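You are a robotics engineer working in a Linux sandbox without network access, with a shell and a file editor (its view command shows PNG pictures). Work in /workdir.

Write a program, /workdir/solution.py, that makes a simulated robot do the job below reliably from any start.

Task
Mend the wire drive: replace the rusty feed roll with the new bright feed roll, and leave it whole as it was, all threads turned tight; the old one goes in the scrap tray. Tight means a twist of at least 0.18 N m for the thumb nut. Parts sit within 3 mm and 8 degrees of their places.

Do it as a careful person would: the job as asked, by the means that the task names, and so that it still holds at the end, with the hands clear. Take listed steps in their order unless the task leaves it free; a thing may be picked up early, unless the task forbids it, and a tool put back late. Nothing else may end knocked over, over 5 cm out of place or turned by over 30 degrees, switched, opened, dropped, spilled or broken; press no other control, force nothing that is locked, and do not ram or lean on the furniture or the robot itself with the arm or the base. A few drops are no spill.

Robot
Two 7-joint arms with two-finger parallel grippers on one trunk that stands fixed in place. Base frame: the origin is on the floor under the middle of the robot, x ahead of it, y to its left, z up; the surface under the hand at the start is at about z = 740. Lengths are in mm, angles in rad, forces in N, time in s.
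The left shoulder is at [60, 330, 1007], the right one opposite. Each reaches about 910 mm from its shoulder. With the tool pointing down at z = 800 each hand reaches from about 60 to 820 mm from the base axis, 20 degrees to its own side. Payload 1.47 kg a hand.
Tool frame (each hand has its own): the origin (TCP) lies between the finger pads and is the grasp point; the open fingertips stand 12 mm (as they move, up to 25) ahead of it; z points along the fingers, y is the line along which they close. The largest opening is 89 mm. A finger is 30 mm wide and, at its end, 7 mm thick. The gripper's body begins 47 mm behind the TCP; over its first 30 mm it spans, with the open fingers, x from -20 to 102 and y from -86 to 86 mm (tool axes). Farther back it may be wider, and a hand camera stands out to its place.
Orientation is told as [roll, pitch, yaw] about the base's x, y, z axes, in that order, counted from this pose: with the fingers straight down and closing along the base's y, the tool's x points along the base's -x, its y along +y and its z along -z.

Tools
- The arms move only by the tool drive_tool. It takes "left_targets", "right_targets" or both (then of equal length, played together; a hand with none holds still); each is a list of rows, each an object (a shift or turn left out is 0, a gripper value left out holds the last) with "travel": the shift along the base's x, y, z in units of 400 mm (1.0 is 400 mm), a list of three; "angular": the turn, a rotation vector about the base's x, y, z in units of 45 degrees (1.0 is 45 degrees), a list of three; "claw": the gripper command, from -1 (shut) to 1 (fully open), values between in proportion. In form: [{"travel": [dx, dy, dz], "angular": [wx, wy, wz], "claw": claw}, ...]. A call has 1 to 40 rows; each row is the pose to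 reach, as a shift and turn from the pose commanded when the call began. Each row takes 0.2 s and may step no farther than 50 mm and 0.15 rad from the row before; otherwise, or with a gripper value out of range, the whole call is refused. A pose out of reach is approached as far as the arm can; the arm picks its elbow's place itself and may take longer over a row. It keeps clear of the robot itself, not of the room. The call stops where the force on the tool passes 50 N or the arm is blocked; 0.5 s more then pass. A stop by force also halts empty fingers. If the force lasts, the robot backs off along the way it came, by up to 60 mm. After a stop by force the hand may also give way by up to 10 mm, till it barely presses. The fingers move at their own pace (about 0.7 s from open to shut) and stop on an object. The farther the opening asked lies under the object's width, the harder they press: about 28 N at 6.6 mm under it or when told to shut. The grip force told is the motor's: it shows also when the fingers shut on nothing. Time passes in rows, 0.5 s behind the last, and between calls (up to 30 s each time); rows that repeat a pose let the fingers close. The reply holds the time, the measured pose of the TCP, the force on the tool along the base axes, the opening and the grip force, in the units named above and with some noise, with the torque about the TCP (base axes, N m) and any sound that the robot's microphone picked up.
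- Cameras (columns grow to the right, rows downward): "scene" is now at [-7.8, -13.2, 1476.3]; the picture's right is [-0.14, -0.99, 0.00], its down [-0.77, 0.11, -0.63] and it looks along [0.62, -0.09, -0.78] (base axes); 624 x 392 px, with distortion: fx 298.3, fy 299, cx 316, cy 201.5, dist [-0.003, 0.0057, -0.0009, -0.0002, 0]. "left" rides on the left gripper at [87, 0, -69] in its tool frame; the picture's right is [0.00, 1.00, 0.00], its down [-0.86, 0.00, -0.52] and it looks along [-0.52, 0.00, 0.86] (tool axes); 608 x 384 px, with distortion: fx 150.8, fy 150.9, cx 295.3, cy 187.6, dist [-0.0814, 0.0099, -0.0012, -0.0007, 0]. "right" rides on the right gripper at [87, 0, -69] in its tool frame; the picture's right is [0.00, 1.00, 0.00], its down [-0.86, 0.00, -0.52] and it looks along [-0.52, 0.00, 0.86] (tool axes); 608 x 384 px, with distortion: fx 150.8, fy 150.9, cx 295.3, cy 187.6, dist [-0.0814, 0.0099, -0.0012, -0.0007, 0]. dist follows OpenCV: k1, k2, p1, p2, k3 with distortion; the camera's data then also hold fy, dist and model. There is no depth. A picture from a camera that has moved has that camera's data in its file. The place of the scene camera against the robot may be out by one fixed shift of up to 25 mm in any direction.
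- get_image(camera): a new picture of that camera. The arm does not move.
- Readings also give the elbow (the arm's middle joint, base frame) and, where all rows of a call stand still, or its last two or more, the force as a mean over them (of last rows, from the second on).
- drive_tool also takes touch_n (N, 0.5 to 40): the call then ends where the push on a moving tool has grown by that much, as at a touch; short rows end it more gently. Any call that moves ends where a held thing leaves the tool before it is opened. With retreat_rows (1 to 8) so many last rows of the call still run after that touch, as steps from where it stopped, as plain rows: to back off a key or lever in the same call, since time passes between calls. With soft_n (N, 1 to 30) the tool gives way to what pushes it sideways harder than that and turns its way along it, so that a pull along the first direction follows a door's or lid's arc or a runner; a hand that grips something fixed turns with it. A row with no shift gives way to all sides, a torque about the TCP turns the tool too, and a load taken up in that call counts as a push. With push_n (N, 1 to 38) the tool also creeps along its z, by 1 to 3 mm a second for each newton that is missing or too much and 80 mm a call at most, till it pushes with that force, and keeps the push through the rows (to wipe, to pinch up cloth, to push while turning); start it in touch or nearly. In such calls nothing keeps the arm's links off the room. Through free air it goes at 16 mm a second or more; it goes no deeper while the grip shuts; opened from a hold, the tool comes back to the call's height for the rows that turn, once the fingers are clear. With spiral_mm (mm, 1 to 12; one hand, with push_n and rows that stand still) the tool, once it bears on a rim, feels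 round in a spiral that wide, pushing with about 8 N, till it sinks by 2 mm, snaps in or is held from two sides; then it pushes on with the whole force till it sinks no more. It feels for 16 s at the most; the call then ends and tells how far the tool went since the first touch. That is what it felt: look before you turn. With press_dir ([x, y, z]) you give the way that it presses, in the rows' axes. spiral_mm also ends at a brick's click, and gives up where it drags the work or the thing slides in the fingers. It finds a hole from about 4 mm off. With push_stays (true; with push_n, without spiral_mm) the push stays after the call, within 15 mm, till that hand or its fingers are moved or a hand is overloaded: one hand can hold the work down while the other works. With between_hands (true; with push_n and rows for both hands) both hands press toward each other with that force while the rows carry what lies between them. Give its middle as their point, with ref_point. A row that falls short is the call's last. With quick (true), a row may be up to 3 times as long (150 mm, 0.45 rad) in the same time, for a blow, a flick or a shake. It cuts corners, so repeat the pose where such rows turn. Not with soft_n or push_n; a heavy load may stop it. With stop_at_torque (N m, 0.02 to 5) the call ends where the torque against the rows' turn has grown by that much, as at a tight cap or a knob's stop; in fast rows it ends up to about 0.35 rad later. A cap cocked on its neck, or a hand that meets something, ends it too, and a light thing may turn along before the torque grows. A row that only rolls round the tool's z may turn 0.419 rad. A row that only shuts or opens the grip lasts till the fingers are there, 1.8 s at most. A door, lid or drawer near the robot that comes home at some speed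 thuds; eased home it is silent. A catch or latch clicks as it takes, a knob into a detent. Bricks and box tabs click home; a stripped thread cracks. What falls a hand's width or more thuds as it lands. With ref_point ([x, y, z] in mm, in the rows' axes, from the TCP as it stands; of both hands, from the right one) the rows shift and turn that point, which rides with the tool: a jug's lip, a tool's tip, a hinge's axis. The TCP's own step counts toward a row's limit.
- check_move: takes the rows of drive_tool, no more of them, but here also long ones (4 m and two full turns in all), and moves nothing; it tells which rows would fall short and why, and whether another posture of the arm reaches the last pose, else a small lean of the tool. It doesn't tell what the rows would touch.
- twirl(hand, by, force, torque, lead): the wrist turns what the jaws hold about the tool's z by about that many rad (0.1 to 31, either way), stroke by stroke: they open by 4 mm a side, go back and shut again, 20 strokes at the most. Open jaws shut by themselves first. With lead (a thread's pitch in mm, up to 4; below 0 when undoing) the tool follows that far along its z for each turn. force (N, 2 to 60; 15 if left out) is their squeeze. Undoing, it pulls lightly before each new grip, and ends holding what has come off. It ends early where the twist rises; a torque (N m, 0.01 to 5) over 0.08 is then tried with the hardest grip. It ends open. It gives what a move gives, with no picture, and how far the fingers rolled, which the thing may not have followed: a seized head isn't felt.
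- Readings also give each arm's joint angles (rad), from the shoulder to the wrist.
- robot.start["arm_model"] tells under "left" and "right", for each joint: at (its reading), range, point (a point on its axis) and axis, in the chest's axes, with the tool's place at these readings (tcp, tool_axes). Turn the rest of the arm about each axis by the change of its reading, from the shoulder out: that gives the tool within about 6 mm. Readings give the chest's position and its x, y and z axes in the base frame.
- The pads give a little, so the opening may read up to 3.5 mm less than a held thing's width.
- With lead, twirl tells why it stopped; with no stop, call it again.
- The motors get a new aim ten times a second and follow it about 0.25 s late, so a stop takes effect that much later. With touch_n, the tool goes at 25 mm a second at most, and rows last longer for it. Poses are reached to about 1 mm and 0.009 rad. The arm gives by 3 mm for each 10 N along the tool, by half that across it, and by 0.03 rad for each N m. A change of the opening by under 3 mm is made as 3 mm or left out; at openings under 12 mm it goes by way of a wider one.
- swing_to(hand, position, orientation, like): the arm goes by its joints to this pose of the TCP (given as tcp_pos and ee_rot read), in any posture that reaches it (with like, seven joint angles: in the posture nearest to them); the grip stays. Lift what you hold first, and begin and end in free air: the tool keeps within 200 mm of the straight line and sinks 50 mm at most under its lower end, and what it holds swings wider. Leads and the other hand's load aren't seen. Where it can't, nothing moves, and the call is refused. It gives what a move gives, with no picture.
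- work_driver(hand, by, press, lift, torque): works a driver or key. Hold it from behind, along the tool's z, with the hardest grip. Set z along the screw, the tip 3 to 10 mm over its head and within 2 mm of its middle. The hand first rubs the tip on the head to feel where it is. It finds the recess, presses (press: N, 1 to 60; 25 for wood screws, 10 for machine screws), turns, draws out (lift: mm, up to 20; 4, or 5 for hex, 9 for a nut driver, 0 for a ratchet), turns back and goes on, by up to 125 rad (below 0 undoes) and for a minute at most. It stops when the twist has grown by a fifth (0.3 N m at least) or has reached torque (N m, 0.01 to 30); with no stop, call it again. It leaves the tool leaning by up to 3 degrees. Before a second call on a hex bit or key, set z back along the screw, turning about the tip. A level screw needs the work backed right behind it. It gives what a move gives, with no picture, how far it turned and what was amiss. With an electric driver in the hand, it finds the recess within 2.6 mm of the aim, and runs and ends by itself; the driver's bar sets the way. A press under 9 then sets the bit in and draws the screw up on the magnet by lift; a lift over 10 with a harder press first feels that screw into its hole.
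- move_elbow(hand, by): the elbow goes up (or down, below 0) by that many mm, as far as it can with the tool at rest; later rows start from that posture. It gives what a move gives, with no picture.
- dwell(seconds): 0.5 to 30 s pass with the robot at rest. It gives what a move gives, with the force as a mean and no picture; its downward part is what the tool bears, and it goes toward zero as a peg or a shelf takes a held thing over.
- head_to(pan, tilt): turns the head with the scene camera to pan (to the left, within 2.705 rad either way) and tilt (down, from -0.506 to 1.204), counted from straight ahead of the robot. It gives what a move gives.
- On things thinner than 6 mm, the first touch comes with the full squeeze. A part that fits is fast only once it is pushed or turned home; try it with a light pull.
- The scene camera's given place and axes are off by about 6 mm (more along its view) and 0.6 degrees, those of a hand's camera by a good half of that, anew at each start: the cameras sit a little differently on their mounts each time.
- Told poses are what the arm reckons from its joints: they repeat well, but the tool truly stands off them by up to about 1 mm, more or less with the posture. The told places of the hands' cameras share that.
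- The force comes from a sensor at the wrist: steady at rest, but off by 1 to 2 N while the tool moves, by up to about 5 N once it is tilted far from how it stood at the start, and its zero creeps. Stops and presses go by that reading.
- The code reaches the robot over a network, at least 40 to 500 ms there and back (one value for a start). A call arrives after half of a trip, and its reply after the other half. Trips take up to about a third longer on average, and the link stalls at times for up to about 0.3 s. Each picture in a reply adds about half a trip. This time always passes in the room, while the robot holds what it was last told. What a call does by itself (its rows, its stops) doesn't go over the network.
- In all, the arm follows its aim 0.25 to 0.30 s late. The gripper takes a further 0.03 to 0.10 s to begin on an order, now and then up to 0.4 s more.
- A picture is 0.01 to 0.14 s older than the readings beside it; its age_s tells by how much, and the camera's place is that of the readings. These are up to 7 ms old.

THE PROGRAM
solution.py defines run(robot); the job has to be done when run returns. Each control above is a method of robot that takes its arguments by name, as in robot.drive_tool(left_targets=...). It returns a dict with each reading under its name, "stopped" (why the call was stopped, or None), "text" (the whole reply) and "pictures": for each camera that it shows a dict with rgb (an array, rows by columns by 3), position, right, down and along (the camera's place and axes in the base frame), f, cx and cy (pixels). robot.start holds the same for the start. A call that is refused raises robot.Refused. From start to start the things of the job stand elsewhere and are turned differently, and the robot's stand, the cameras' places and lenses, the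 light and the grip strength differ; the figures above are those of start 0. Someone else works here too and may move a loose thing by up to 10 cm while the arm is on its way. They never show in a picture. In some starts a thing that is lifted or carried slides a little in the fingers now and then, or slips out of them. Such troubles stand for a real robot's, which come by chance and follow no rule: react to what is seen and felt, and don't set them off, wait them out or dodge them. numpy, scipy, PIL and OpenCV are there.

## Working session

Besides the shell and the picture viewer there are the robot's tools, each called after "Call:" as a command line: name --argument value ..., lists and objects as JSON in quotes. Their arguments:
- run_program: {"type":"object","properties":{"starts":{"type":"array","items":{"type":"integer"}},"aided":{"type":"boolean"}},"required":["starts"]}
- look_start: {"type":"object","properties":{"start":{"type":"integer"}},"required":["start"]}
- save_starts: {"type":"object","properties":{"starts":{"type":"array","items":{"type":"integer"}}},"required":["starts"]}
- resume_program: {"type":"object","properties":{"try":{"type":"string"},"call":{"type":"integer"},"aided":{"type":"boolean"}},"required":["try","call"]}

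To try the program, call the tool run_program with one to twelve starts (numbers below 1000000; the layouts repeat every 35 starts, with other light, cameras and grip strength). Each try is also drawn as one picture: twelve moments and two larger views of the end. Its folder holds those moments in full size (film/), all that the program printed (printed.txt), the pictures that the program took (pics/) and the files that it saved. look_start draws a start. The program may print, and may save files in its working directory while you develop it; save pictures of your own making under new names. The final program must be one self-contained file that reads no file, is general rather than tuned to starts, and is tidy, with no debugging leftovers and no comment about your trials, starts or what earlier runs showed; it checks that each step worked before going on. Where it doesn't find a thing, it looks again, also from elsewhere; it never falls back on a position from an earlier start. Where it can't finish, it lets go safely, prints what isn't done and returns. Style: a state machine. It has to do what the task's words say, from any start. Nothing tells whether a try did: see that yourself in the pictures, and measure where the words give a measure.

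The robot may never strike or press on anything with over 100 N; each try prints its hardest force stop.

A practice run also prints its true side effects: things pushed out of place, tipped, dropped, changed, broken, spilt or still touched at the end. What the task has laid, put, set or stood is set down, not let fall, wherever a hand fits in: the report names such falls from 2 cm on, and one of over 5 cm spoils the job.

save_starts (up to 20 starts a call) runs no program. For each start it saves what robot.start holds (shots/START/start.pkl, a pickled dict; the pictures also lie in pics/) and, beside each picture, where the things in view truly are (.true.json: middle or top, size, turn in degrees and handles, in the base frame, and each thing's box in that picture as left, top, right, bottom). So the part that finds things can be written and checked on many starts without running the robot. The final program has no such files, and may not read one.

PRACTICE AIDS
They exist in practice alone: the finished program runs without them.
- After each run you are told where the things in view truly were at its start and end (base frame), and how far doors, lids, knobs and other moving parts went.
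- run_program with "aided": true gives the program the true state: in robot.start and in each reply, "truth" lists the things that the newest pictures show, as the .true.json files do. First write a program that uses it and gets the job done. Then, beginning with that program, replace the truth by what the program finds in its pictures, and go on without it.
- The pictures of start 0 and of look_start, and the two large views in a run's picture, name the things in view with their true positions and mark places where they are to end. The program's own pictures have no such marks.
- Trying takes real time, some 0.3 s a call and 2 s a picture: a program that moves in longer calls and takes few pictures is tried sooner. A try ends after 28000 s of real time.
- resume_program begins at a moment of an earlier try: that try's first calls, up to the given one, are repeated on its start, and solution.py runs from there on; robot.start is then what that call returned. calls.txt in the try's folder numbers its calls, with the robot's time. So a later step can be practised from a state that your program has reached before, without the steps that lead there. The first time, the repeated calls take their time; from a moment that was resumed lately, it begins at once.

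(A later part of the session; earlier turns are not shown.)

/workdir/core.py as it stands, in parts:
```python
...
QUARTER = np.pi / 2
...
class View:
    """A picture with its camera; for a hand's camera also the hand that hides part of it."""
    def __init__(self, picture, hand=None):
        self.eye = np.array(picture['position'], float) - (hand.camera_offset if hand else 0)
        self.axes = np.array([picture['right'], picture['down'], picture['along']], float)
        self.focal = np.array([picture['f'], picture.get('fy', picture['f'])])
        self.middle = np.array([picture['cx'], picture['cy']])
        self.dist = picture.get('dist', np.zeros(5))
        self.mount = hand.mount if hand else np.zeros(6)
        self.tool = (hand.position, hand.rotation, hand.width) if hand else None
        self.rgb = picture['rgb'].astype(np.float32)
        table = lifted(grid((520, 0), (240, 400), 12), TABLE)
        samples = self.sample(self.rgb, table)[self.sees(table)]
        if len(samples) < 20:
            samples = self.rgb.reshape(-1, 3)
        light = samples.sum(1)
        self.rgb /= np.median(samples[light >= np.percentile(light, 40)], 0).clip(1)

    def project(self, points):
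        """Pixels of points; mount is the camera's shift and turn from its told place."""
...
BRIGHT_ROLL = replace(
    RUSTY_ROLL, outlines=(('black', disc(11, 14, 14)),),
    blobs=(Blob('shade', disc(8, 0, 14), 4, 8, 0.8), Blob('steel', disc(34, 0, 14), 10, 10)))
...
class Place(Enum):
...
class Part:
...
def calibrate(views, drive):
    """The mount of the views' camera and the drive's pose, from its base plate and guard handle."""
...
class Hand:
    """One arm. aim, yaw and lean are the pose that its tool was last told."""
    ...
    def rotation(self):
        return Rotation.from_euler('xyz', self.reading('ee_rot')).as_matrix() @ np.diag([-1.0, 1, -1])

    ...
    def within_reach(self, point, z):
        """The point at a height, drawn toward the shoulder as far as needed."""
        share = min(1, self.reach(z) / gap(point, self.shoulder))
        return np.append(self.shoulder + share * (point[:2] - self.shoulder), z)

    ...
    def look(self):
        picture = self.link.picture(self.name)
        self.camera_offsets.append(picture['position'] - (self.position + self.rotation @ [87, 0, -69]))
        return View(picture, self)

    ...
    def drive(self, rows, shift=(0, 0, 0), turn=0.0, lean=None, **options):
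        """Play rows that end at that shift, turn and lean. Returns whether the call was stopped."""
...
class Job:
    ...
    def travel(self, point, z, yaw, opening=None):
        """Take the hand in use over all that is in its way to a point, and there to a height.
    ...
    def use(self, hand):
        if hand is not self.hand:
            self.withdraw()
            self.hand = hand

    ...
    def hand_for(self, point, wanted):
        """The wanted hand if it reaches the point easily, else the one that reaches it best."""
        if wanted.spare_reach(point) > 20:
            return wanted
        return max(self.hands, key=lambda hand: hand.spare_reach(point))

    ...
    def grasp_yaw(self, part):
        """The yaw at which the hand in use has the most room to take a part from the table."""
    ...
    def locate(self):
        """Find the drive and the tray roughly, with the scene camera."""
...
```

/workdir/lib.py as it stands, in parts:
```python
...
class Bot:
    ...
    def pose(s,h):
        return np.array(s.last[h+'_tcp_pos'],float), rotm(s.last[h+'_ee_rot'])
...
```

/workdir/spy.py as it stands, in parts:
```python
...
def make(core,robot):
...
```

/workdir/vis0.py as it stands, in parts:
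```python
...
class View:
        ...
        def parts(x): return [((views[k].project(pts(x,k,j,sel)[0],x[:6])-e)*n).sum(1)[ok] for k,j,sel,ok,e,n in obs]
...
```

```bash
cd /workdir && awk '/^333 /{f=1} f' runs/018_start1/log.txt | cut -c1-400 | awk 'NR<32 || (NR>80)' 
```

```text
333 L t706  1r d[0. 0. 0.] a0.00 c0 -> [558.9, 294.4, 768.8] [-0.003, 0.0, 1.574] F [-0.4, 0.4, 0.2] Tz 0.0 w 0.0 j7 -1.4 
334 L t708  1r d[0. 0. 0.] a0.00 c39 -> [558.8, 294.3, 768.8] [-0.003, 0.0, 1.574] F [-0.4, 0.3, 0.0] Tz 0.0 w 38.7 j7 -1.4 
!! TROUBLE the fingers shut to 0.0 mm on the left thumb nut
>> PICK: the fingers shut to 0.0 mm on the left thumb nut
## RECOVER left thumb nut
335 L t716 38r d[  0.   0. 151.] a0.00 touch_n=20 -> [558.6, 294.5, 919.9] [-0.003, 0.0, 1.574] F [-0.4, 0.0, 0.0] Tz 0.0 w 38.7 j7 -1.5 
## FIND left thumb nut
336 L t718  4r d[  0.   0. -96.] a0.00 c39 -> [559.0, 294.4, 823.9] [-0.003, 0.0, 1.574] F [-0.2, 0.5, 0.4] Tz 0.0 w 38.7 j7 -1.4 
337 PIC left 13
     T [('thumb ', [559.0, 350.0, 747.0], -122.0, 0), ('thumb ', [668.0, 67.0, 853.0], 162.0, 0)]
338 L t721  3r d[ 0.6 54.9  1. ] a0.00 c39 -> [558.8, 349.8, 825.2] [-0.005, 0.002, 1.574] F [-0.6, 0.0, 0.3] Tz 0.0 w 38.7 j7 -1.6 
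339 L t722  2r d[ 0.  0. -1.] a0.00 c39 -> [560.0, 349.7, 823.8] [-0.003, 0.0, 1.574] F [-0.5, 0.3, 0.3] Tz 0.0 w 38.7 j7 -1.6 
340 PIC left 14
     T [('thumb ', [559.0, 350.0, 747.0], -122.0, 0), ('thumb ', [668.0, 67.0, 853.0], 162.0, 0)]
   pose [559.32 349.71  -0.  ]
## PICK left thumb nut
341 L t724  2r d[  0.   0. -37.] a0.00 -> [559.1, 349.3, 787.2] [-0.003, 0.0, 1.574] F [-0.4, 0.3, 0.0] Tz -0.01 w 38.7 j7 -1.5 
342 L t726  5r d[  0.   0. -18.] a0.00 touch_n=5 -> [559.6, 349.5, 768.7] [-0.003, 0.0, 1.574] F [-0.3, 0.4, 0.3] Tz 0.0 w 38.7 j7 -1.5 
343 L t728  1r d[0. 0. 0.] a0.00 c0 -> [559.5, 349.5, 768.8] [-0.003, 0.0, 1.574] F [-0.1, 0.4, 0.3] Tz 0.0 w 27.2 j7 -1.5 
   offset 0.21
## SEAT left thumb nut
344 L t730  3r d[ 0.  0. 62.] a0.00 -> [559.0, 349.2, 831.1] [0.0, 0.0, 1.573] F [0.0, 0.4, 0.0] Tz 0.0 w 27.2 j7 -1.6 
345 L t732  9r d[ -16.6 -217.5    0. ] a0.01 -> [542.5, 131.9, 830.7] [0.0, 0.0, 1.573] F [-0.4, 0.5, 0.0] Tz 0.0 w 27.2 j7 -1.1 
346 L t734  3r d[ 0.  0. 64.] a0.00 -> [542.6, 131.9, 895.6] [0.0, 0.0, 1.573] F [-0.1, 0.0, 0.2] Tz 0.0 w 27.2 j7 -1.1 
347 L t736  2r d[0. 0. 7.] a0.00 -> [542.7, 132.3, 902.0] [0.0, 0.0, 1.573] F [-0.7, 0.5, 0.0] Tz 0.0 w 27.2 j7 -1.1 
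348 L t738  6r d[125.    0.5   0. ] a0.00 -> [668.1, 132.9, 902.0] [-0.004, -0.002, 1.574] F [-0.2, 0.7, -0.1] Tz 0.01 w 26.2 j7 -1.2 
349 L t739  2r d[ 0.  0. -7.] a0.00 -> [667.7, 132.6, 894.7] [-0.004, 0.0, 1.574] F [0.1, 0.1, 0.0] Tz 0.01 w 26.2 j7 -1.2 
350 L t741  5r d[  0.    0.  -19.5] a0.00 touch_n=4 -> [667.8, 132.2, 881.3] [-0.004, 0.0, 1.574] F [0.0, 0.6, 0.8] Tz -0.01 w 26.2 j7 -1.1 stopped in row 5 (left hand): TOUCH
## SCREW left thumb nut
351 L t744 11r d[0. 0. 0.] a3.85 -> [668.3, 132.5, 881.4] [0.002, -0.002, -0.864] F [3.1, 0.3, -0.6] Tz -0.4 w 26.9 j7 2.4 
352 L t749 14r d[0. 0. 0.] a-5.40 push_n=4 -> [668.4, 133.1, 880.4] [0.0, -0.007, 0.021] F [0.8, 2.1, 3.1] Tz 0.03 w 26.9 j7 -2.6 
399 PIC left 15
     T [('finger', [513.0, 56.0, 765.0], -90.0, 0)]
   pose [513.5  55.2   0. ]
## PICK finger guard
400 L t851  2r d[  0.1  -0.  -31.5] a0.00 -> [513.1, 54.7, 822.0] [-0.002, 0.0, 1.574] F [0.0, 0.3, 0.2] Tz 0.01 w 35.5 j7 -0.9 
401 L t853  6r d[  0.    0.  -23.5] a0.00 touch_n=5 -> [513.3, 55.2, 798.7] [-0.004, 0.0, 1.576] F [-0.2, 0.3, 0.5] Tz -0.01 w 35.5 j7 -0.9 
402 L t855  1r d[0. 0. 0.] a0.00 c0 -> [513.2, 55.1, 798.9] [-0.004, 0.0, 1.576] F [-0.2, 0.1, 0.6] Tz -0.03 w 16.0 j7 -0.9 
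   offset 0.10
## SEAT finger guard
403 L t856  2r d[ 0.  0. 25.] a0.00 -> [513.3, 55.5, 823.4] [-0.002, 0.0, 1.576] F [-0.3, 0.3, -0.4] Tz 0.0 w 16.0 j7 -0.9 
404 L t858  3r d[29.5 44.1  0. ] a0.01 -> [542.4, 99.5, 823.5] [-0.004, 0.0, 1.576] F [-0.4, 0.5, -0.6] Tz 0.0 w 16.0 j7 -1.0 
405 L t860  4r d[  0.  -0. 100.] a0.00 -> [542.9, 99.7, 923.7] [-0.002, 0.0, 1.576] F [-0.2, 0.2, -0.7] Tz -0.01 w 16.0 j7 -1.0 
406 L t861  2r d[0. 0. 8.] a0.00 -> [542.7, 98.9, 931.7] [-0.004, 0.0, 1.576] F [-0.3, 0.5, -0.7] Tz -0.01 w 16.0 j7 -1.0 
407 L t863  5r d[117.    0.6   0. ] a0.00 -> [659.7, 99.7, 931.3] [-0.004, 0.0, 1.574] F [-0.2, 0.2, -0.5] Tz 0.0 w 16.0 j7 -1.1 
408 L t864  2r d[ 0.  0. -8.] a0.00 -> [660.0, 99.7, 923.3] [-0.004, 0.0, 1.576] F [-0.2, 0.3, -0.4] Tz 0.0 w 16.0 j7 -1.1 
409 L t867  8r d[  0.   0. -31.] a0.00 touch_n=4 -> [660.1, 99.9, 900.0] [0.0, 0.0, 1.576] F [-0.3, 0.3, 1.2] Tz 0.01 w 16.0 j7 -1.1 stopped in row 8 (left hand): TOUCH
## SNAP finger guard
410 L t869  3r d[0. 0. 0.] a0.00 push_n=30 -> [660.5, 99.4, 899.6] [-0.007, 0.002, 1.573] F [-7.3, 3.5, 22.6] Tz -0.1 w 16.0 j7 -1.1 
411 L t870  3r d[ 0.   0.  13.4] a0.00 -> [660.2, 99.6, 899.9] [-0.009, 0.001, 1.574] F [-0.1, 0.0, 5.6] Tz -0.03 w 16.0 j7 -1.1 
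412 L t872  3r d[0.  0.  2.8] a0.00 -> [660.3, 99.5, 899.9] [-0.007, 0.0, 1.574] F [-0.7, 0.6, 3.1] Tz -0.03 w 16.0 j7 -1.1 
413 L t874  3r d[0.  0.  1.2] a0.00 -> [660.1, 99.9, 900.0] [-0.005, 0.0, 1.576] F [-0.2, 0.0, 1.2] Tz -0.01 w 16.0 j7 -1.1 
414 L t875  1r d[0. 0. 0.] a0.00 c36 -> [660.2, 99.8, 900.1] [-0.005, 0.0, 1.576] F [-0.3, 0.3, 0.3] Tz 0.0 w 35.8 j7 -1.1 
415 L t876  1r d[0. 0. 0.] a0.00 c0 -> [660.1, 99.9, 900.0] [-0.005, 0.0, 1.576] F [-0.1, 0.5, 0.4] Tz 0.0 w 16.0 j7 -1.1 
416 L t878  3r d[0. 0. 0.] a0.00 push_n=34 -> [660.5, 99.5, 899.6] [-0.009, 0.0, 1.572] F [-9.0, 5.2, 24.0] Tz -0.11 w 16.0 j7 -1.1 
417 L t880  3r d[ 0.   0.  14.8] a0.00 -> [660.1, 99.6, 899.9] [-0.011, 0.002, 1.574] F [-0.3, 0.0, 4.0] Tz -0.03 w 16.0 j7 -1.1 
418 L t881  3r d[0.  0.  2.2] a0.00 -> [660.3, 99.6, 899.9] [-0.009, 0.0, 1.576] F [-0.6, 0.4, 2.5] Tz -0.01 w 16.0 j7 -1.1 
419 L t883  3r d[0.  0.  1.3] a0.00 -> [660.3, 99.6, 900.0] [-0.007, 0.0, 1.576] F [-0.3, 0.5, 1.2] Tz -0.01 w 16.0 j7 -1.1 
420 L t884  1r d[0. 0. 0.] a0.00 c36 -> [660.4, 99.5, 900.0] [0.002, 0.0, 1.576] F [-0.2, 0.5, 0.4] Tz 0.0 w 35.8 j7 -1.1 
421 L t886  1r d[0. 0. 0.] a0.00 c0 -> [660.4, 99.6, 900.0] [0.002, 0.0, 1.576] F [-0.2, 0.6, 0.5] Tz 0.01 w 16.0 j7 -1.1 
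422 L t888  3r d[0. 0. 0.] a0.00 push_n=38 -> [660.6, 99.5, 899.6] [-0.006, 0.002, 1.572] F [-8.5, 4.0, 23.7] Tz -0.09 w 16.0 j7 -1.1 
423 L t889  3r d[ 0.   0.  14.5] a0.00 -> [660.1, 99.6, 899.9] [-0.005, 0.002, 1.574] F [0.4, 0.1, 3.6] Tz -0.04 w 16.0 j7 -1.1 
424 L t891  3r d[0.  0.  1.9] a0.00 -> [660.4, 99.5, 900.0] [-0.003, 0.0, 1.574] F [-1.0, 0.8, 2.9] Tz -0.02 w 16.0 j7 -1.1 
425 L t893  3r d[0.  0.  1.5] a0.00 -> [660.5, 99.5, 900.2] [-0.002, 0.0, 1.575] F [-0.5, 0.5, 1.1] Tz -0.02 w 16.0 j7 -1.1 
426 L t894  1r d[0. 0. 0.] a0.00 c36 -> [659.7, 99.7, 899.8] [-0.002, 0.0, 1.575] F [0.0, 0.6, -0.2] Tz -0.01 w 35.8 j7 -1.1 
427 L t895  1r d[0. 0. 0.] a0.00 c0 -> [659.8, 99.8, 899.8] [-0.002, 0.0, 1.575] F [0.0, 0.6, 0.2] Tz -0.01 w 16.0 j7 -1.1 
!! TROUBLE the guard does not snap home
>> SNAP: the guard does not snap home
## RECOVER finger guard
428 L t898  5r d[ 0.   0.  19.8] a0.00 touch_n=20 -> [659.6, 100.0, 919.7] [-0.002, 0.0, 1.575] F [-0.6, 0.2, -0.7] Tz 0.0 w 16.0 j7 -1.1 
## LAY finger guard
429 L t899  2r d[ 0.   0.  11.5] a0.00 -> [659.9, 100.0, 931.9] [-0.002, 0.0, 1.575] F [-0.1, 0.5, -0.5] Tz 0.0 w 16.0 j7 -1.1 
430 L t901  5r d[-117.3   -0.5   -0.2] a0.00 -> [542.6, 99.6, 931.0] [-0.002, 0.002, 1.576] F [-0.3, 0.4, -0.4] Tz 0.01 w 16.0 j7 -1.0 
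431 L t902  2r d[  0.1  -0.1 -11.3] a0.00 -> [543.0, 99.4, 919.8] [-0.002, 0.0, 1.575] F [-0.6, 0.5, -0.4] Tz 0.0 w 16.0 j7 -1.0 
432 L t904  4r d[  0.    0.  -96.5] a0.00 -> [542.7, 99.7, 822.5] [-0.002, 0.0, 1.575] F [-0.5, 0.2, -0.1] Tz 0.0 w 16.0 j7 -1.0 
433 L t906  2r d[-30.   -0.4   0.2] a0.00 -> [513.0, 98.8, 823.7] [0.0, 0.0, 1.575] F [-0.1, 0.3, -0.7] Tz 0.0 w 16.0 j7 -1.0 
434 L t908  9r d[  0.   0. -33.] a0.00 touch_n=3 -> [513.5, 98.9, 798.3] [-0.002, 0.002, 1.575] F [-0.8, 0.8, 1.4] Tz 0.03 w 16.0 j7 -1.0 stopped in row 9 (left hand): TOUCH
435 L t910  1r d[0. 0. 0.] a0.00 c36 -> [513.5, 98.8, 798.3] [-0.002, 0.002, 1.576] F [-0.2, 0.4, 0.3] Tz 0.0 w 35.8 j7 -1.0 
## FIND finger guard
436 L t912  3r d[ 0.6  0.  55.2] a0.00 c36 -> [513.3, 98.7, 853.5] [-0.002, 0.002, 1.576] F [-0.4, 0.6, 0.0] Tz 0.0 w 35.8 j7 -1.0 
437 PIC left 16
     T [('finger', [513.0, 99.0, 765.0], -90.0, 0)]
   pose [513.5   99.     0.01]
## PICK finger guard
438 L t914  2r d[  0.    0.1 -31.5] a0.00 -> [513.3, 98.3, 822.3] [-0.002, 0.002, 1.575] F [-0.3, 0.5, 0.2] Tz -0.01 w 35.8 j7 -1.0 
439 L t916  6r d[  0.    0.  -23.6] a0.00 touch_n=5 -> [513.1, 99.0, 798.6] [-0.002, 0.002, 1.576] F [-0.3, 0.4, 0.4] Tz 0.0 w 35.8 j7 -1.0 
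440 L t918  1r d[0. 0. 0.] a0.00 c0 -> [513.0, 99.1, 798.7] [-0.002, 0.002, 1.576] F [-0.1, 0.5, 0.3] Tz 0.03 w 16.0 j7 -1.0 
   offset -0.10
## SEAT finger guard
441 L t919  2r d[ 0. -0. 25.] a0.00 -> [513.3, 98.9, 823.4] [-0.002, 0.002, 1.576] F [-0.6, 0.3, -0.7] Tz 0.0 w 16.0 j7 -1.0 
442 L t920  2r d[29.4  0.4  0. ] a0.00 -> [542.5, 99.4, 822.7] [-0.002, 0.002, 1.576] F [-0.4, 0.2, -0.6] Tz 0.0 w 16.0 j7 -1.0 
443 L t922  4r d[  0.  -0. 100.] a0.00 -> [542.7, 99.4, 923.6] [-0.002, 0.002, 1.576] F [-0.4, 0.3, -0.7] Tz -0.01 w 16.0 j7 -1.0 
444 L t924  2r d[0. 0. 8.] a0.00 -> [542.4, 99.4, 931.7] [-0.002, 0.002, 1.576] F [-0.3, 0.3, -0.9] Tz 0.01 w 16.0 j7 -1.0 
445 L t926  5r d[117.    0.8   0. ] a0.00 -> [659.8, 100.2, 931.0] [-0.002, 0.002, 1.575] F [-0.4, 0.1, -0.6] Tz 0.0 w 16.0 j7 -1.1 
446 L t927  2r d[ 0.  0. -8.] a0.00 -> [659.7, 100.5, 924.0] [-0.002, 0.002, 1.576] F [-0.2, 0.3, -0.5] Tz 0.0 w 16.0 j7 -1.1 
447 L t930  8r d[  0.   0. -31.] a0.00 touch_n=4 -> [660.3, 99.7, 899.9] [0.001, 0.002, 1.576] F [-0.5, 0.6, 0.9] Tz -0.02 w 16.0 j7 -1.1 stopped in row 8 (left hand): TOUCH
## SNAP finger guard
448 L t932  3r d[0. 0. 0.] a0.00 push_n=30 -> [660.6, 99.5, 899.5] [-0.007, 0.002, 1.572] F [-7.9, 4.4, 22.6] Tz -0.11 w 16.0 j7 -1.1 
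449 L t933  3r d[ 0.   0.  13.6] a0.00 -> [660.2, 99.7, 899.7] [-0.007, 0.001, 1.574] F [-0.2, 0.2, 5.5] Tz -0.02 w 16.0 j7 -1.1 
450 L t935  3r d[0.  0.  2.9] a0.00 -> [660.4, 99.7, 899.8] [-0.005, 0.002, 1.574] F [-0.4, 0.3, 2.6] Tz -0.01 w 16.0 j7 -1.1 
451 L t936  3r d[0.  0.  1.1] a0.00 -> [659.6, 99.9, 899.9] [-0.005, 0.002, 1.574] F [0.7, 0.5, 0.7] Tz -0.02 w 16.0 j7 -1.1 
452 L t938  1r d[0. 0. 0.] a0.00 c36 -> [659.5, 99.8, 899.9] [-0.005, 0.002, 1.574] F [-0.3, 0.4, 0.2] Tz 0.0 w 35.8 j7 -1.1 
453 L t939  1r d[0. 0. 0.] a0.00 c0 -> [659.6, 99.9, 899.9] [-0.005, 0.002, 1.574] F [-0.4, 0.3, 0.3] Tz 0.0 w 16.0 j7 -1.1 
454 L t941  3r d[0. 0. 0.] a0.00 push_n=34 -> [660.3, 99.8, 899.5] [-0.009, 0.002, 1.572] F [-7.6, 3.3, 22.0] Tz -0.06 w 16.0 j7 -1.1 
455 L t942  3r d[ 0.   0.  13.6] a0.00 -> [660.1, 100.0, 899.7] [-0.009, 0.002, 1.574] F [-0.6, 0.0, 5.0] Tz -0.03 w 16.0 j7 -1.1 
456 L t944  3r d[0.  0.  2.9] a0.00 -> [660.2, 100.0, 899.8] [-0.009, 0.002, 1.574] F [-1.0, 0.6, 2.3] Tz -0.03 w 16.0 j7 -1.1 
457 L t946  3r d[0.  0.  1.2] a0.00 -> [659.3, 99.7, 900.2] [-0.007, 0.002, 1.574] F [0.5, 0.7, 0.7] Tz -0.02 w 16.0 j7 -1.1 
458 L t947  1r d[0. 0. 0.] a0.00 c36 -> [659.4, 99.6, 900.2] [0.002, 0.002, 1.574] F [0.0, 0.4, 0.2] Tz 0.0 w 35.8 j7 -1.1 
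459 L t949  1r d[0. 0. 0.] a0.00 c0 -> [659.5, 99.7, 900.2] [0.002, 0.002, 1.574] F [-0.2, 0.5, 0.2] Tz -0.01 w 16.0 j7 -1.1 
460 L t950  3r d[0. 0. 0.] a0.00 push_n=38 -> [660.3, 99.6, 899.6] [-0.005, 0.002, 1.572] F [-8.4, 3.8, 23.3] Tz -0.06 w 16.0 j7 -1.1 
461 L t952  3r d[ 0.   0.  14.4] a0.00 -> [660.1, 99.8, 899.9] [-0.005, 0.002, 1.572] F [-0.5, 0.0, 5.1] Tz -0.02 w 16.0 j7 -1.1 
462 L t954  3r d[0.  0.  3.1] a0.00 -> [660.2, 99.8, 899.9] [-0.004, 0.002, 1.575] F [-0.8, 0.6, 2.6] Tz 0.0 w 16.0 j7 -1.1 
463 L t955  3r d[0.  0.  1.5] a0.00 -> [659.9, 99.7, 900.5] [0.002, 0.002, 1.574] F [0.0, 0.8, -0.4] Tz 0.0 w 16.0 j7 -1.1 
464 L t957  1r d[0. 0. 0.] a0.00 c36 -> [660.1, 99.7, 900.8] [0.002, 0.002, 1.574] F [-0.3, 0.4, 0.2] Tz -0.01 w 35.8 j7 -1.1 
465 L t959  1r d[0. 0. 0.] a0.00 c0 -> [660.1, 99.7, 900.7] [0.002, 0.002, 1.574] F [-0.3, 0.6, 0.1] Tz -0.01 w 16.0 j7 -1.1 
!! TROUBLE the guard does not snap home
>> SNAP: the guard does not snap home
## RECOVER finger guard
466 L t961  5r d[ 0.   0.  19.5] a0.00 touch_n=20 -> [659.5, 99.9, 920.8] [0.002, 0.002, 1.574] F [-0.3, 0.5, -0.5] Tz 0.0 w 16.0 j7 -1.1 
## LAY finger guard
467 L t962  2r d[ 0.  -0.  11.5] a0.00 -> [659.2, 100.2, 931.6] [0.002, 0.002, 1.574] F [-0.2, 0.3, -0.5] Tz 0.0 w 16.0 j7 -1.1 
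468 L t964  5r d[-116.6   -0.7   -0. ] a0.00 -> [543.5, 99.7, 931.9] [0.002, 0.002, 1.574] F [-0.5, 0.6, -0.5] Tz 0.0 w 16.0 j7 -1.0 
469 L t966  2r d[ -0.2  -0.2 -11.6] a0.00 -> [542.7, 99.5, 920.6] [0.002, 0.002, 1.574] F [-0.3, 0.4, -0.6] Tz 0.0 w 16.0 j7 -1.0 
470 L t967  4r d[  0.    0.  -96.6] a0.00 -> [542.4, 98.7, 822.9] [0.0, 0.0, 1.578] F [-0.1, 0.5, -0.3] Tz 0.01 w 16.0 j7 -1.0 
471 L t969  2r d[-29.9  -0.    0.1] a0.00 -> [512.6, 99.4, 824.1] [0.0, 0.0, 1.578] F [-0.4, 0.5, -0.6] Tz 0.0 w 16.0 j7 -1.0 
472 L t972  9r d[  0.   0. -33.] a0.00 touch_n=3 -> [513.7, 98.9, 799.4] [0.0, 0.0, 1.578] F [-0.5, 0.7, 0.8] Tz -0.03 w 16.0 j7 -1.0 stopped in row 9 (left hand): TOUCH
473 L t973  1r d[0. 0. 0.] a0.00 c36 -> [512.8, 98.8, 799.2] [0.0, 0.002, 1.578] F [0.0, 0.4, 0.4] Tz 0.0 w 35.8 j7 -1.0 
## FIND finger guard
474 L t974  3r d[ 0.8 -0.4 54.1] a0.00 c36 -> [513.8, 99.0, 853.5] [0.0, 0.002, 1.578] F [-0.3, 0.5, 0.1] Tz 0.0 w 35.8 j7 -1.0 
475 PIC left 17
     T [('finger', [514.0, 99.0, 765.0], -90.0, 0)]
   pose [513.7   98.8    0.01]
## PICK finger guard
476 L t977  2r d[ -0.   -0.1 -31.5] a0.00 -> [513.7, 98.7, 821.7] [0.0, 0.002, 1.578] F [0.0, 0.5, 0.3] Tz 0.0 w 35.8 j7 -1.0 
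477 L t979  6r d[  0.    0.  -23.4] a0.00 touch_n=5 -> [513.5, 98.7, 797.6] [0.0, 0.002, 1.578] F [-0.4, 0.0, -0.1] Tz 0.0 w 35.8 j7 -1.0 
478 L t981  1r d[0. 0. 0.] a0.00 c0 -> [513.6, 98.7, 797.9] [0.0, 0.002, 1.578] F [-0.4, 0.6, 0.7] Tz 0.02 w 16.0 j7 -1.0 
   offset 0.10
## SEAT finger guard
479 L t982  2r d[ 0. -0. 25.] a0.00 -> [513.8, 99.4, 823.2] [0.0, 0.002, 1.578] F [-0.4, 0.3, -0.3] Tz 0.01 w 16.0 j7 -1.0 
480 L t984  2r d[29.2  0.5  0. ] a0.00 -> [543.2, 99.1, 823.3] [0.0, 0.002, 1.578] F [-0.5, 0.4, -1.0] Tz 0.0 w 16.0 j7 -1.0 
481 L t986  4r d[  0.  -0. 100.] a0.00 -> [542.8, 99.6, 923.3] [0.0, 0.002, 1.578] F [-0.3, 0.6, 0.1] Tz 0.0 w 0.0 j7 -1.0 heard: thud | stopped in row 4 (left hand): the held thing left the tool; the commanded pose is now the measured one
!! TROUBLE the finger guard has left the fingers
>> SEAT: the finger guard has left the fingers
## RECOVER finger guard
## FIND finger guard
482 L t987  3r d[  0.    0.  -69.8] a-0.00 c36 -> [542.7, 99.7, 853.4] [0.0, 0.002, 1.578] F [-0.3, 0.3, 0.4] Tz 0.01 w 35.8 j7 -1.0 
483 PIC left 18
     T [('finger', [544.0, 101.0, 765.0], -90.0, 0)]
   pose [542.8   99.6    0.01]
## PICK finger guard
484 L t990  2r d[  0.   -0.1 -31.5] a0.00 -> [542.8, 98.8, 821.9] [0.0, 0.002, 1.578] F [-0.5, 0.5, 0.2] Tz 0.0 w 35.8 j7 -1.0 
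485 L t992  6r d[  0.    0.  -23.5] a0.00 touch_n=5 -> [542.6, 99.6, 798.5] [0.0, 0.0, 1.578] F [-0.5, 0.6, 0.0] Tz 0.01 w 35.8 j7 -1.0 
486 L t994  1r d[0. 0. 0.] a0.00 c0 -> [542.6, 99.6, 798.7] [0.0, 0.002, 1.578] F [0.0, 0.6, 0.4] Tz 0.01 w 16.3 j7 -1.0 
   offset -0.00
## SEAT finger guard
487 L t995  4r d[  0.1  -0.1 125. ] a0.00 -> [542.7, 99.2, 923.8] [0.0, 0.002, 1.578] F [-0.4, 0.3, -0.8] Tz 0.01 w 16.3 j7 -1.0 
488 L t997  2r d[0.  0.  7.9] a0.00 -> [543.2, 98.9, 932.1] [0.0, 0.002, 1.578] F [-0.3, 0.4, -0.7] Tz 0.01 w 16.3 j7 -1.0 
489 L t999  5r d[117.    0.8  -0.1] a0.00 -> [659.9, 100.3, 930.6] [0.0, 0.0, 1.578] F [-0.3, 0.5, -0.6] Tz 0.0 w 16.3 j7 -1.1 
490 L t1000  2r d[ 0. -0. -8.] a0.00 -> [660.1, 100.6, 923.8] [0.0, 0.002, 1.578] F [-0.2, 0.5, -0.4] Tz 0.01 w 16.3 j7 -1.1 
491 L t1003  8r d[  0.   0. -31.] a0.00 touch_n=4 -> [659.8, 99.3, 899.9] [0.002, 0.002, 1.578] F [-0.5, -1.0, 0.3] Tz 0.01 w 16.0 j7 -1.1 stopped in row 8 (left hand): TOUCH
## SNAP finger guard
492 L t1004  3r d[0. 0. 0.] a0.00 push_n=30 -> [660.0, 98.7, 898.4] [-0.005, 0.0, 1.573] F [-9.5, 2.4, 20.9] Tz -0.07 w 16.0 j7 -1.1 heard: snap
493 L t1006  3r d[ 0.   0.  12.9] a0.00 -> [660.0, 98.7, 898.4] [-0.005, 0.0, 1.573] F [-1.5, -0.9, 3.7] Tz -0.1 w 16.0 j7 -1.1 
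494 L t1008  3r d[0.  0.  2.1] a0.00 -> [660.0, 98.7, 898.4] [-0.003, 0.0, 1.573] F [-0.3, -2.2, 2.0] Tz -0.11 w 16.0 j7 -1.1 
495 L t1010  3r d[0.  0.  1.1] a0.00 -> [660.0, 98.7, 898.4] [-0.003, 0.0, 1.573] F [0.4, -2.5, 0.5] Tz -0.11 w 16.0 j7 -1.1 
496 L t1011  1r d[0. 0. 0.] a0.00 c36 -> [659.9, 100.1, 898.6] [-0.003, 0.0, 1.574] F [-0.2, 0.3, 0.3] Tz 0.01 w 35.8 j7 -1.1 
>> finger guard: to the drive, done
## FINISH 
497 L t1012  2r d[ 0.  -0.  29.6] a0.00 -> [659.6, 100.0, 928.4] [-0.005, 0.002, 1.574] F [-0.4, 0.5, 0.3] Tz 0.0 w 35.8 j7 -1.1 
498 L t1015  8r d[-239.8  180.6   31.8] a-0.01 -> [419.5, 280.9, 959.6] [-0.003, 0.002, 1.574] F [-0.4, 0.4, 0.1] Tz 0.01 w 35.8 j7 -1.5 
499 L t1017 swing_to -> [330.3, 319.8, 1080.3] [-0.005, -0.002, 1.574] F [-0.2, 0.4, 0.0] Tz 0.0 w 35.8 j7 -1.5 
```

```bash
cd /workdir && cat > dv.py <<'E'
"""offline views from a run's shots"""
import pickle,glob,numpy as np,cv2,importlib,sys
sys.path.insert(0,'/workdir')
import core
from core import *
np.set_printoptions(precision=2,suppress=True,linewidth=200)
def load(run):
    sh=pickle.load(open(glob.glob(f'/workdir/runs/{run}/shots.pkl')[0],'rb'))
    for s in sh: s['run']=run
    return sh
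def view(s,mount=None):
    pic=dict(s['pic']); pic['rgb']=cv2.imdecode(s['png'],1)
    if s['cam']=='scene': return View(pic)
    class L: readings=s['read']
    h=Hand(L,s['cam']); h.mount=s['mount'] if mount is None else mount
    h.camera_offsets=list(s['offs'])+[pic['position']-(h.position+h.rotation@[87,0,-69])]
    return View(pic,h)
def img(s): return cv2.imdecode(s['png'],1)[...,::-1].copy()
def sheet(ims,name,cols=2,labels=None):
    H=max(i.shape[0] for i in ims); W=max(i.shape[1] for i in ims)
    o=np.zeros((H*-(-len(ims)//cols),W*cols,3),np.uint8)
    for k,im in enumerate(ims):
        im=np.ascontiguousarray(im)
        if labels: cv2.putText(im,str(labels[k]),(5,16),0,.5,(0,255,255),1)
        o[k//cols*H:k//cols*H+im.shape[0],k%cols*W:k%cols*W+im.shape[1]]=im
    cv2.imwrite(f'/workdir/v/{name}.png',o)
def crop(s,point,half=50,scale=4,v=None):
    v=v or view(s); u=v.project(np.array(point,float)); im=cv2.getRectSubPix(img(s),(2*half,2*half),(float(u[0]),float(u[1])))
    im=cv2.resize(im,None,fx=scale,fy=scale,interpolation=cv2.INTER_CUBIC)
    return im[::-1,::-1] if s['cam']!='scene' else im
E
for r in 3 14; do tail -12 runs/018_start$r/log.txt | cut -c1-250; grep "drive \[" runs/018_start$r/log.txt|head -1; done; sed -n 1,14p runs/018_start10/log.txt | cut -c1-250; grep -m1 -B8 TROUBLE runs/018_start12/log.txt | cut -c1-250;  grep -m1 -B6 -A8 TROUBLE runs/018_start14/log.txt | cut -c1-300
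python3 - <<'E'
from dv import *
ss=[load('018_start3')[-1],load('018_start14')[-1],load('018_start10')[1],load('018_start12')[6]]
sheet([img(s)[::-1,::-1] for s in ss],'a',2,[(s['run'],s['state']) for s in ss])
E
```

```text
211 PIC right 8
     T [('bright', [668.0, -17.0, 817.0], -90.0, 0), ('bright', [528.0, -116.0, 747.0], -73.0, 0), ('rusty ', [641.0, -316.0, 751.0], -90.0, 0)]
   pose [405.53  -4.2    0.  ]
## SEARCH new roll
!! TROUBLE the new roll is not to be found
>> SEARCH: the new roll is not to be found
>> Not done: new roll to the drive.
>> Not done: spacer to the drive.
>> Not done: axle bridge to the drive.
>> Not done: right thumb nut to the drive.
>> Not done: left thumb nut to the drive.
>> Not done: finger guard to the drive.
   drive [666.75 -49.34   0.  ] mount [-3.06  2.35  0.65] [-0.09 -0.14 -0.06] new [ 526.   -115.34    0.  ] rusty (0, -33.0)
205 PIC left 8
     T [('bright', [668.0, -17.0, 817.0], -90.0, 0), ('bright', [756.0, 187.0, 747.0], -41.0, 0), ('rusty ', [642.0, -317.0, 751.0], -90.0, 0)]
   pose [754.   186.97   0.  ]
## SEARCH new roll
!! TROUBLE the new roll is not to be found
>> SEARCH: the new roll is not to be found
>> Not done: new roll to the drive.
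>> Not done: spacer to the drive.
>> Not done: axle bridge to the drive.
>> Not done: right thumb nut to the drive.
>> Not done: left thumb nut to the drive.
>> Not done: finger guard to the drive.
   drive [667.81 -49.03   0.  ] mount [ 0.25 -3.16 -3.37] [-0.11  0.26  0.27] new [754.   186.97   0.  ] rusty (0, -33.0)
## LOCATE 
1 R t1 dwell -> [342.6, -189.2, 1161.8] [0.0, 0.0, 0.0] F [0.0, 0.0, -0.1] Tz 0.0 w 88.9 j7 -2.4 
2 L t3 swing_to -> [329.9, 320.4, 1079.9] [-0.003, 0.002, 1.572] F [0.0, 0.0, 0.2] Tz 0.0 w 88.9 j7 -1.6 
3 R t5 swing_to -> [329.8, -319.5, 1080.0] [0.002, 0.002, -1.571] F [0.0, 0.0, 0.0] Tz 0.0 w 88.9 j7 -1.6 
4 PIC scene 0
## SURVEY 
5 R t7  2r d[0. 0. 0.] a0.05 -> [329.8, -319.7, 1079.9] [0.0, 0.002, -1.52] F [-0.2, 0.0, -0.2] Tz 0.0 w 88.9 j7 -1.6 
6 R t10 10r d[ 259.  156. -125.] a1.22 c89 -> [589.2, -163.3, 955.0] [0.0, 0.004, -0.302] F [-0.3, -0.1, -0.1] Tz 0.0 w 88.9 j7 -2.5 
7 PIC right 1
!! TROUBLE the hand camera does not see the drive
>> SURVEY: the hand camera does not see the drive
## RECOVER 
## LOCATE 
8 R t12 dwell -> [589.0, -163.6, 955.0] [0.0, 0.004, -0.304] F [-0.2, -0.2, 0.0] Tz 0.0 w 88.9 j7 -2.5 
## SCRAP rusty roll
194 L t361  2r d[ 0.  0. 11.] a0.00 -> [618.3, 167.6, 900.0] [-0.003, 0.0, 1.569] F [0.1, 0.2, -1.6] Tz 0.0 w 36.8 j7 -1.6 
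195 L t363  6r d[-125.    0.    0.] a0.00 -> [492.9, 168.4, 899.5] [0.0, 0.0, 1.57] F [0.2, 0.1, -1.3] Tz -0.01 w 36.8 j7 -1.4 
196 L t364  2r d[  0.   0. -11.] a0.00 -> [493.4, 167.9, 888.9] [0.0, 0.0, 1.569] F [0.1, 0.1, -1.2] Tz 0.0 w 36.8 j7 -1.4 
197 L t367 10r d[ 109. -228.  -21.] a0.00 -> [601.9, -60.6, 867.4] [-0.002, 0.0, 1.569] F [0.2, 0.4, -0.9] Tz -0.01 w 36.8 j7 -1.2 
198 L t368  2r d[ 0.  0. 32.] a0.00 -> [602.1, -60.4, 900.6] [-0.002, 0.0, 1.57] F [0.3, 0.0, -0.9] Tz -0.01 w 36.8 j7 -1.2 
199 PIC left 6
     T [('bright', [618.0, 233.0, 817.0], -90.0, 0), ('bright', [417.0, 251.0, 747.0], -2.0, 0), ('rusty ', [602.0, -61.0, 880.0], -90.0, 0)]
!! TROUBLE the scrap tray is not where it was
21 R t31  7r d[  0.    0.  -25.5] a0.00 touch_n=6 -> [659.8, -49.6, 898.0] [0.0, -0.004, -1.573] F [-0.1, -0.1, 0.0] Tz -0.01 w 35.6 j7 -1.2 
22 R t32  1r d[0. 0. 0.] a0.00 c0 -> [659.7, -49.6, 898.2] [0.0, -0.004, -1.573] F [-0.5, -0.2, 0.2] Tz 0.01 w 16.0 j7 -1.2 
23 R t34  6r d[ 0.  0. 21.] a0.00 touch_n=15 -> [659.8, -49.2, 920.3] [0.0, -0.004, -1.573] F [0.0, 0.2, -0.8] Tz 0.0 w 16.0 j7 -1.2 heard: pop
## LAY finger guard
24 R t35  2r d[ 0.  0. 12.] a0.00 -> [659.5, -49.4, 931.3] [0.0, -0.004, -1.573] F [0.0, -0.2, -0.7] Tz 0.0 w 16.0 j7 -1.2 
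25 R t36  5r d[-117.    -0.2    0. ] a0.00 -> [542.7, -49.4, 931.4] [0.002, -0.004, -1.573] F [0.3, -0.1, 0.2] Tz 0.0 w 0.0 j7 -1.1 heard: thud | stopped in row 5 (right hand): the held thing left the tool; the commanded pose is now the measured one
!! TROUBLE the finger guard has left the fingers
>> LAY: the finger guard has left the fingers
## RECOVER finger guard
>> finger guard: to the table, done
## UNSCREW left thumb nut
26 R t38  2r d[0. 0. 0.] a0.00 -> [542.9, -49.3, 931.5] [0.0, -0.004, -1.573] F [0.1, -0.1, 0.1] Tz 0.01 w 0.0 j7 -1.1 
27 R t39  4r d[125.   33.3 -32.5] a0.00 c39 -> [667.5, -16.0, 899.2] [0.001, 0.002, -1.571] F [0.1, 0.1, 0.2] Tz -0.01 w 38.9 j7 -1.1 
28 R t40  2r d[ 0.1 -0.  -5.1] a0.00 c39 -> [667.1, -16.0, 894.0] [0.001, 0.002, -1.571] F [0.0, -0.1, 0.0] Tz 0.0 w 38.9 j7 -1.1 
29 R t42  5r d[  0.   0. -20.] a0.00 touch_n=6 -> [667.3, -16.0, 873.2] [0.001, 0.002, -1.571] F [0.0, 0.0, 0.1] Tz -0.01 w 38.9 j7 -1.1 
```

View /workdir/v/a.png

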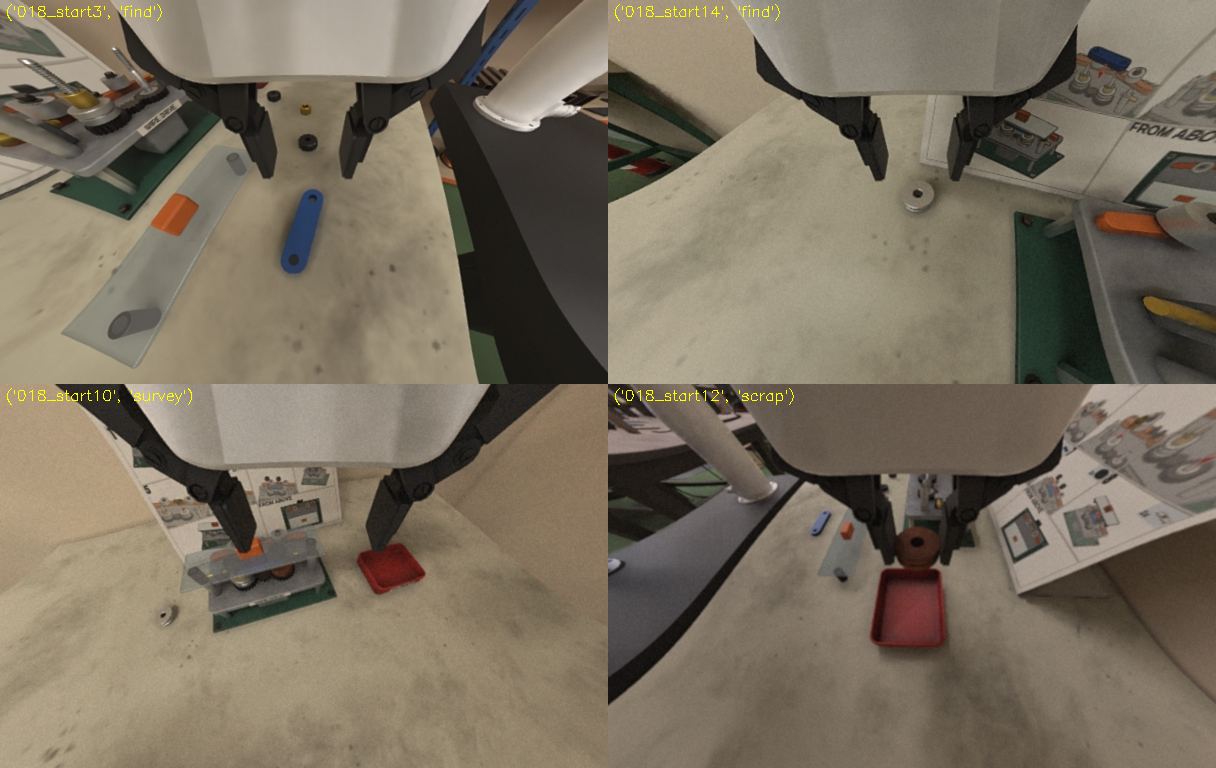

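```bash
cd /workdir && cat > solution.py <<'E'
import sys; sys.path.insert(0,'/workdir')
import numpy as np, core, spy, pickle
from core import *
def run(robot):
    S,job=spy.make(core,robot)
    rng=np.random.default_rng(int(robot.start['left_tcp_pos'][0]*10))
    try:
        job.locate(); hand=job.hand; side=hand.side
        S.state='first'
        job.travel(hand.within_reach(job.drive[:2]+[-15,0],940),940,job.drive[2]+0.2*side,89); hand.look()
        T=[o for o in S.truth if 'rusty' in o['name']][0]['centre']
        job.drive=np.array([T[0],T[1]+33,0.]); views=[]
        for k,(q,x,y) in enumerate(((0.1,-60,-40),(1,-8,0),(2,-8,0),(3,-8,0))):
            S.state='v%d'%k
            job.travel(job.drive[:2]+[x,y*side],930,q*side*QUARTER); views.append(hand.look())
        _,hand.mount,q=calibrate(views,job.drive); print('q',q)
        R=[o['centre'] for s in S.shots for o in s['truth'] if 'bright' in o['name'] and o['centre'][2]<760][-1]
        new=Part('new roll',BRIGHT_ROLL,(0,-33),Place.TABLE,np.array([R[0],R[1],0.])); job.parts.append(new)
        job.use(job.hand_for(job.tray,job.worker)); hand=job.hand; S.state='tray'
        job.travel(job.tray,900,hand.side*QUARTER,37); hand.look()
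        job.use(job.hand_for(new.pose,job.worker)); hand=job.hand
        yaw=job.grasp_yaw(new)
        S.state='high'
        for k in range(4):
            p=new.pose[:2]+rng.uniform([-150,-120],[0,120]); p[0]=max(p[0],330)
            job.travel(hand.within_reach(p,935),935,hand.side*(0.5+k*(1.3 if p[0]<job.drive[0]-20 else 0.3)),89); hand.look()
        S.state='low'
        job.travel(new.pose,822,yaw,52); hand.look()
        job.travel(new.pose,850,yaw,52); hand.look()
        if new.pose[0]<job.drive[0]-130:
            for k in (0.3,2,3):
                job.travel(new.pose,850,hand.side*k*QUARTER,52); hand.look()
    finally: pickle.dump(S.shots,open('shots.pkl','wb'))
E
```

```text
(no output)
```

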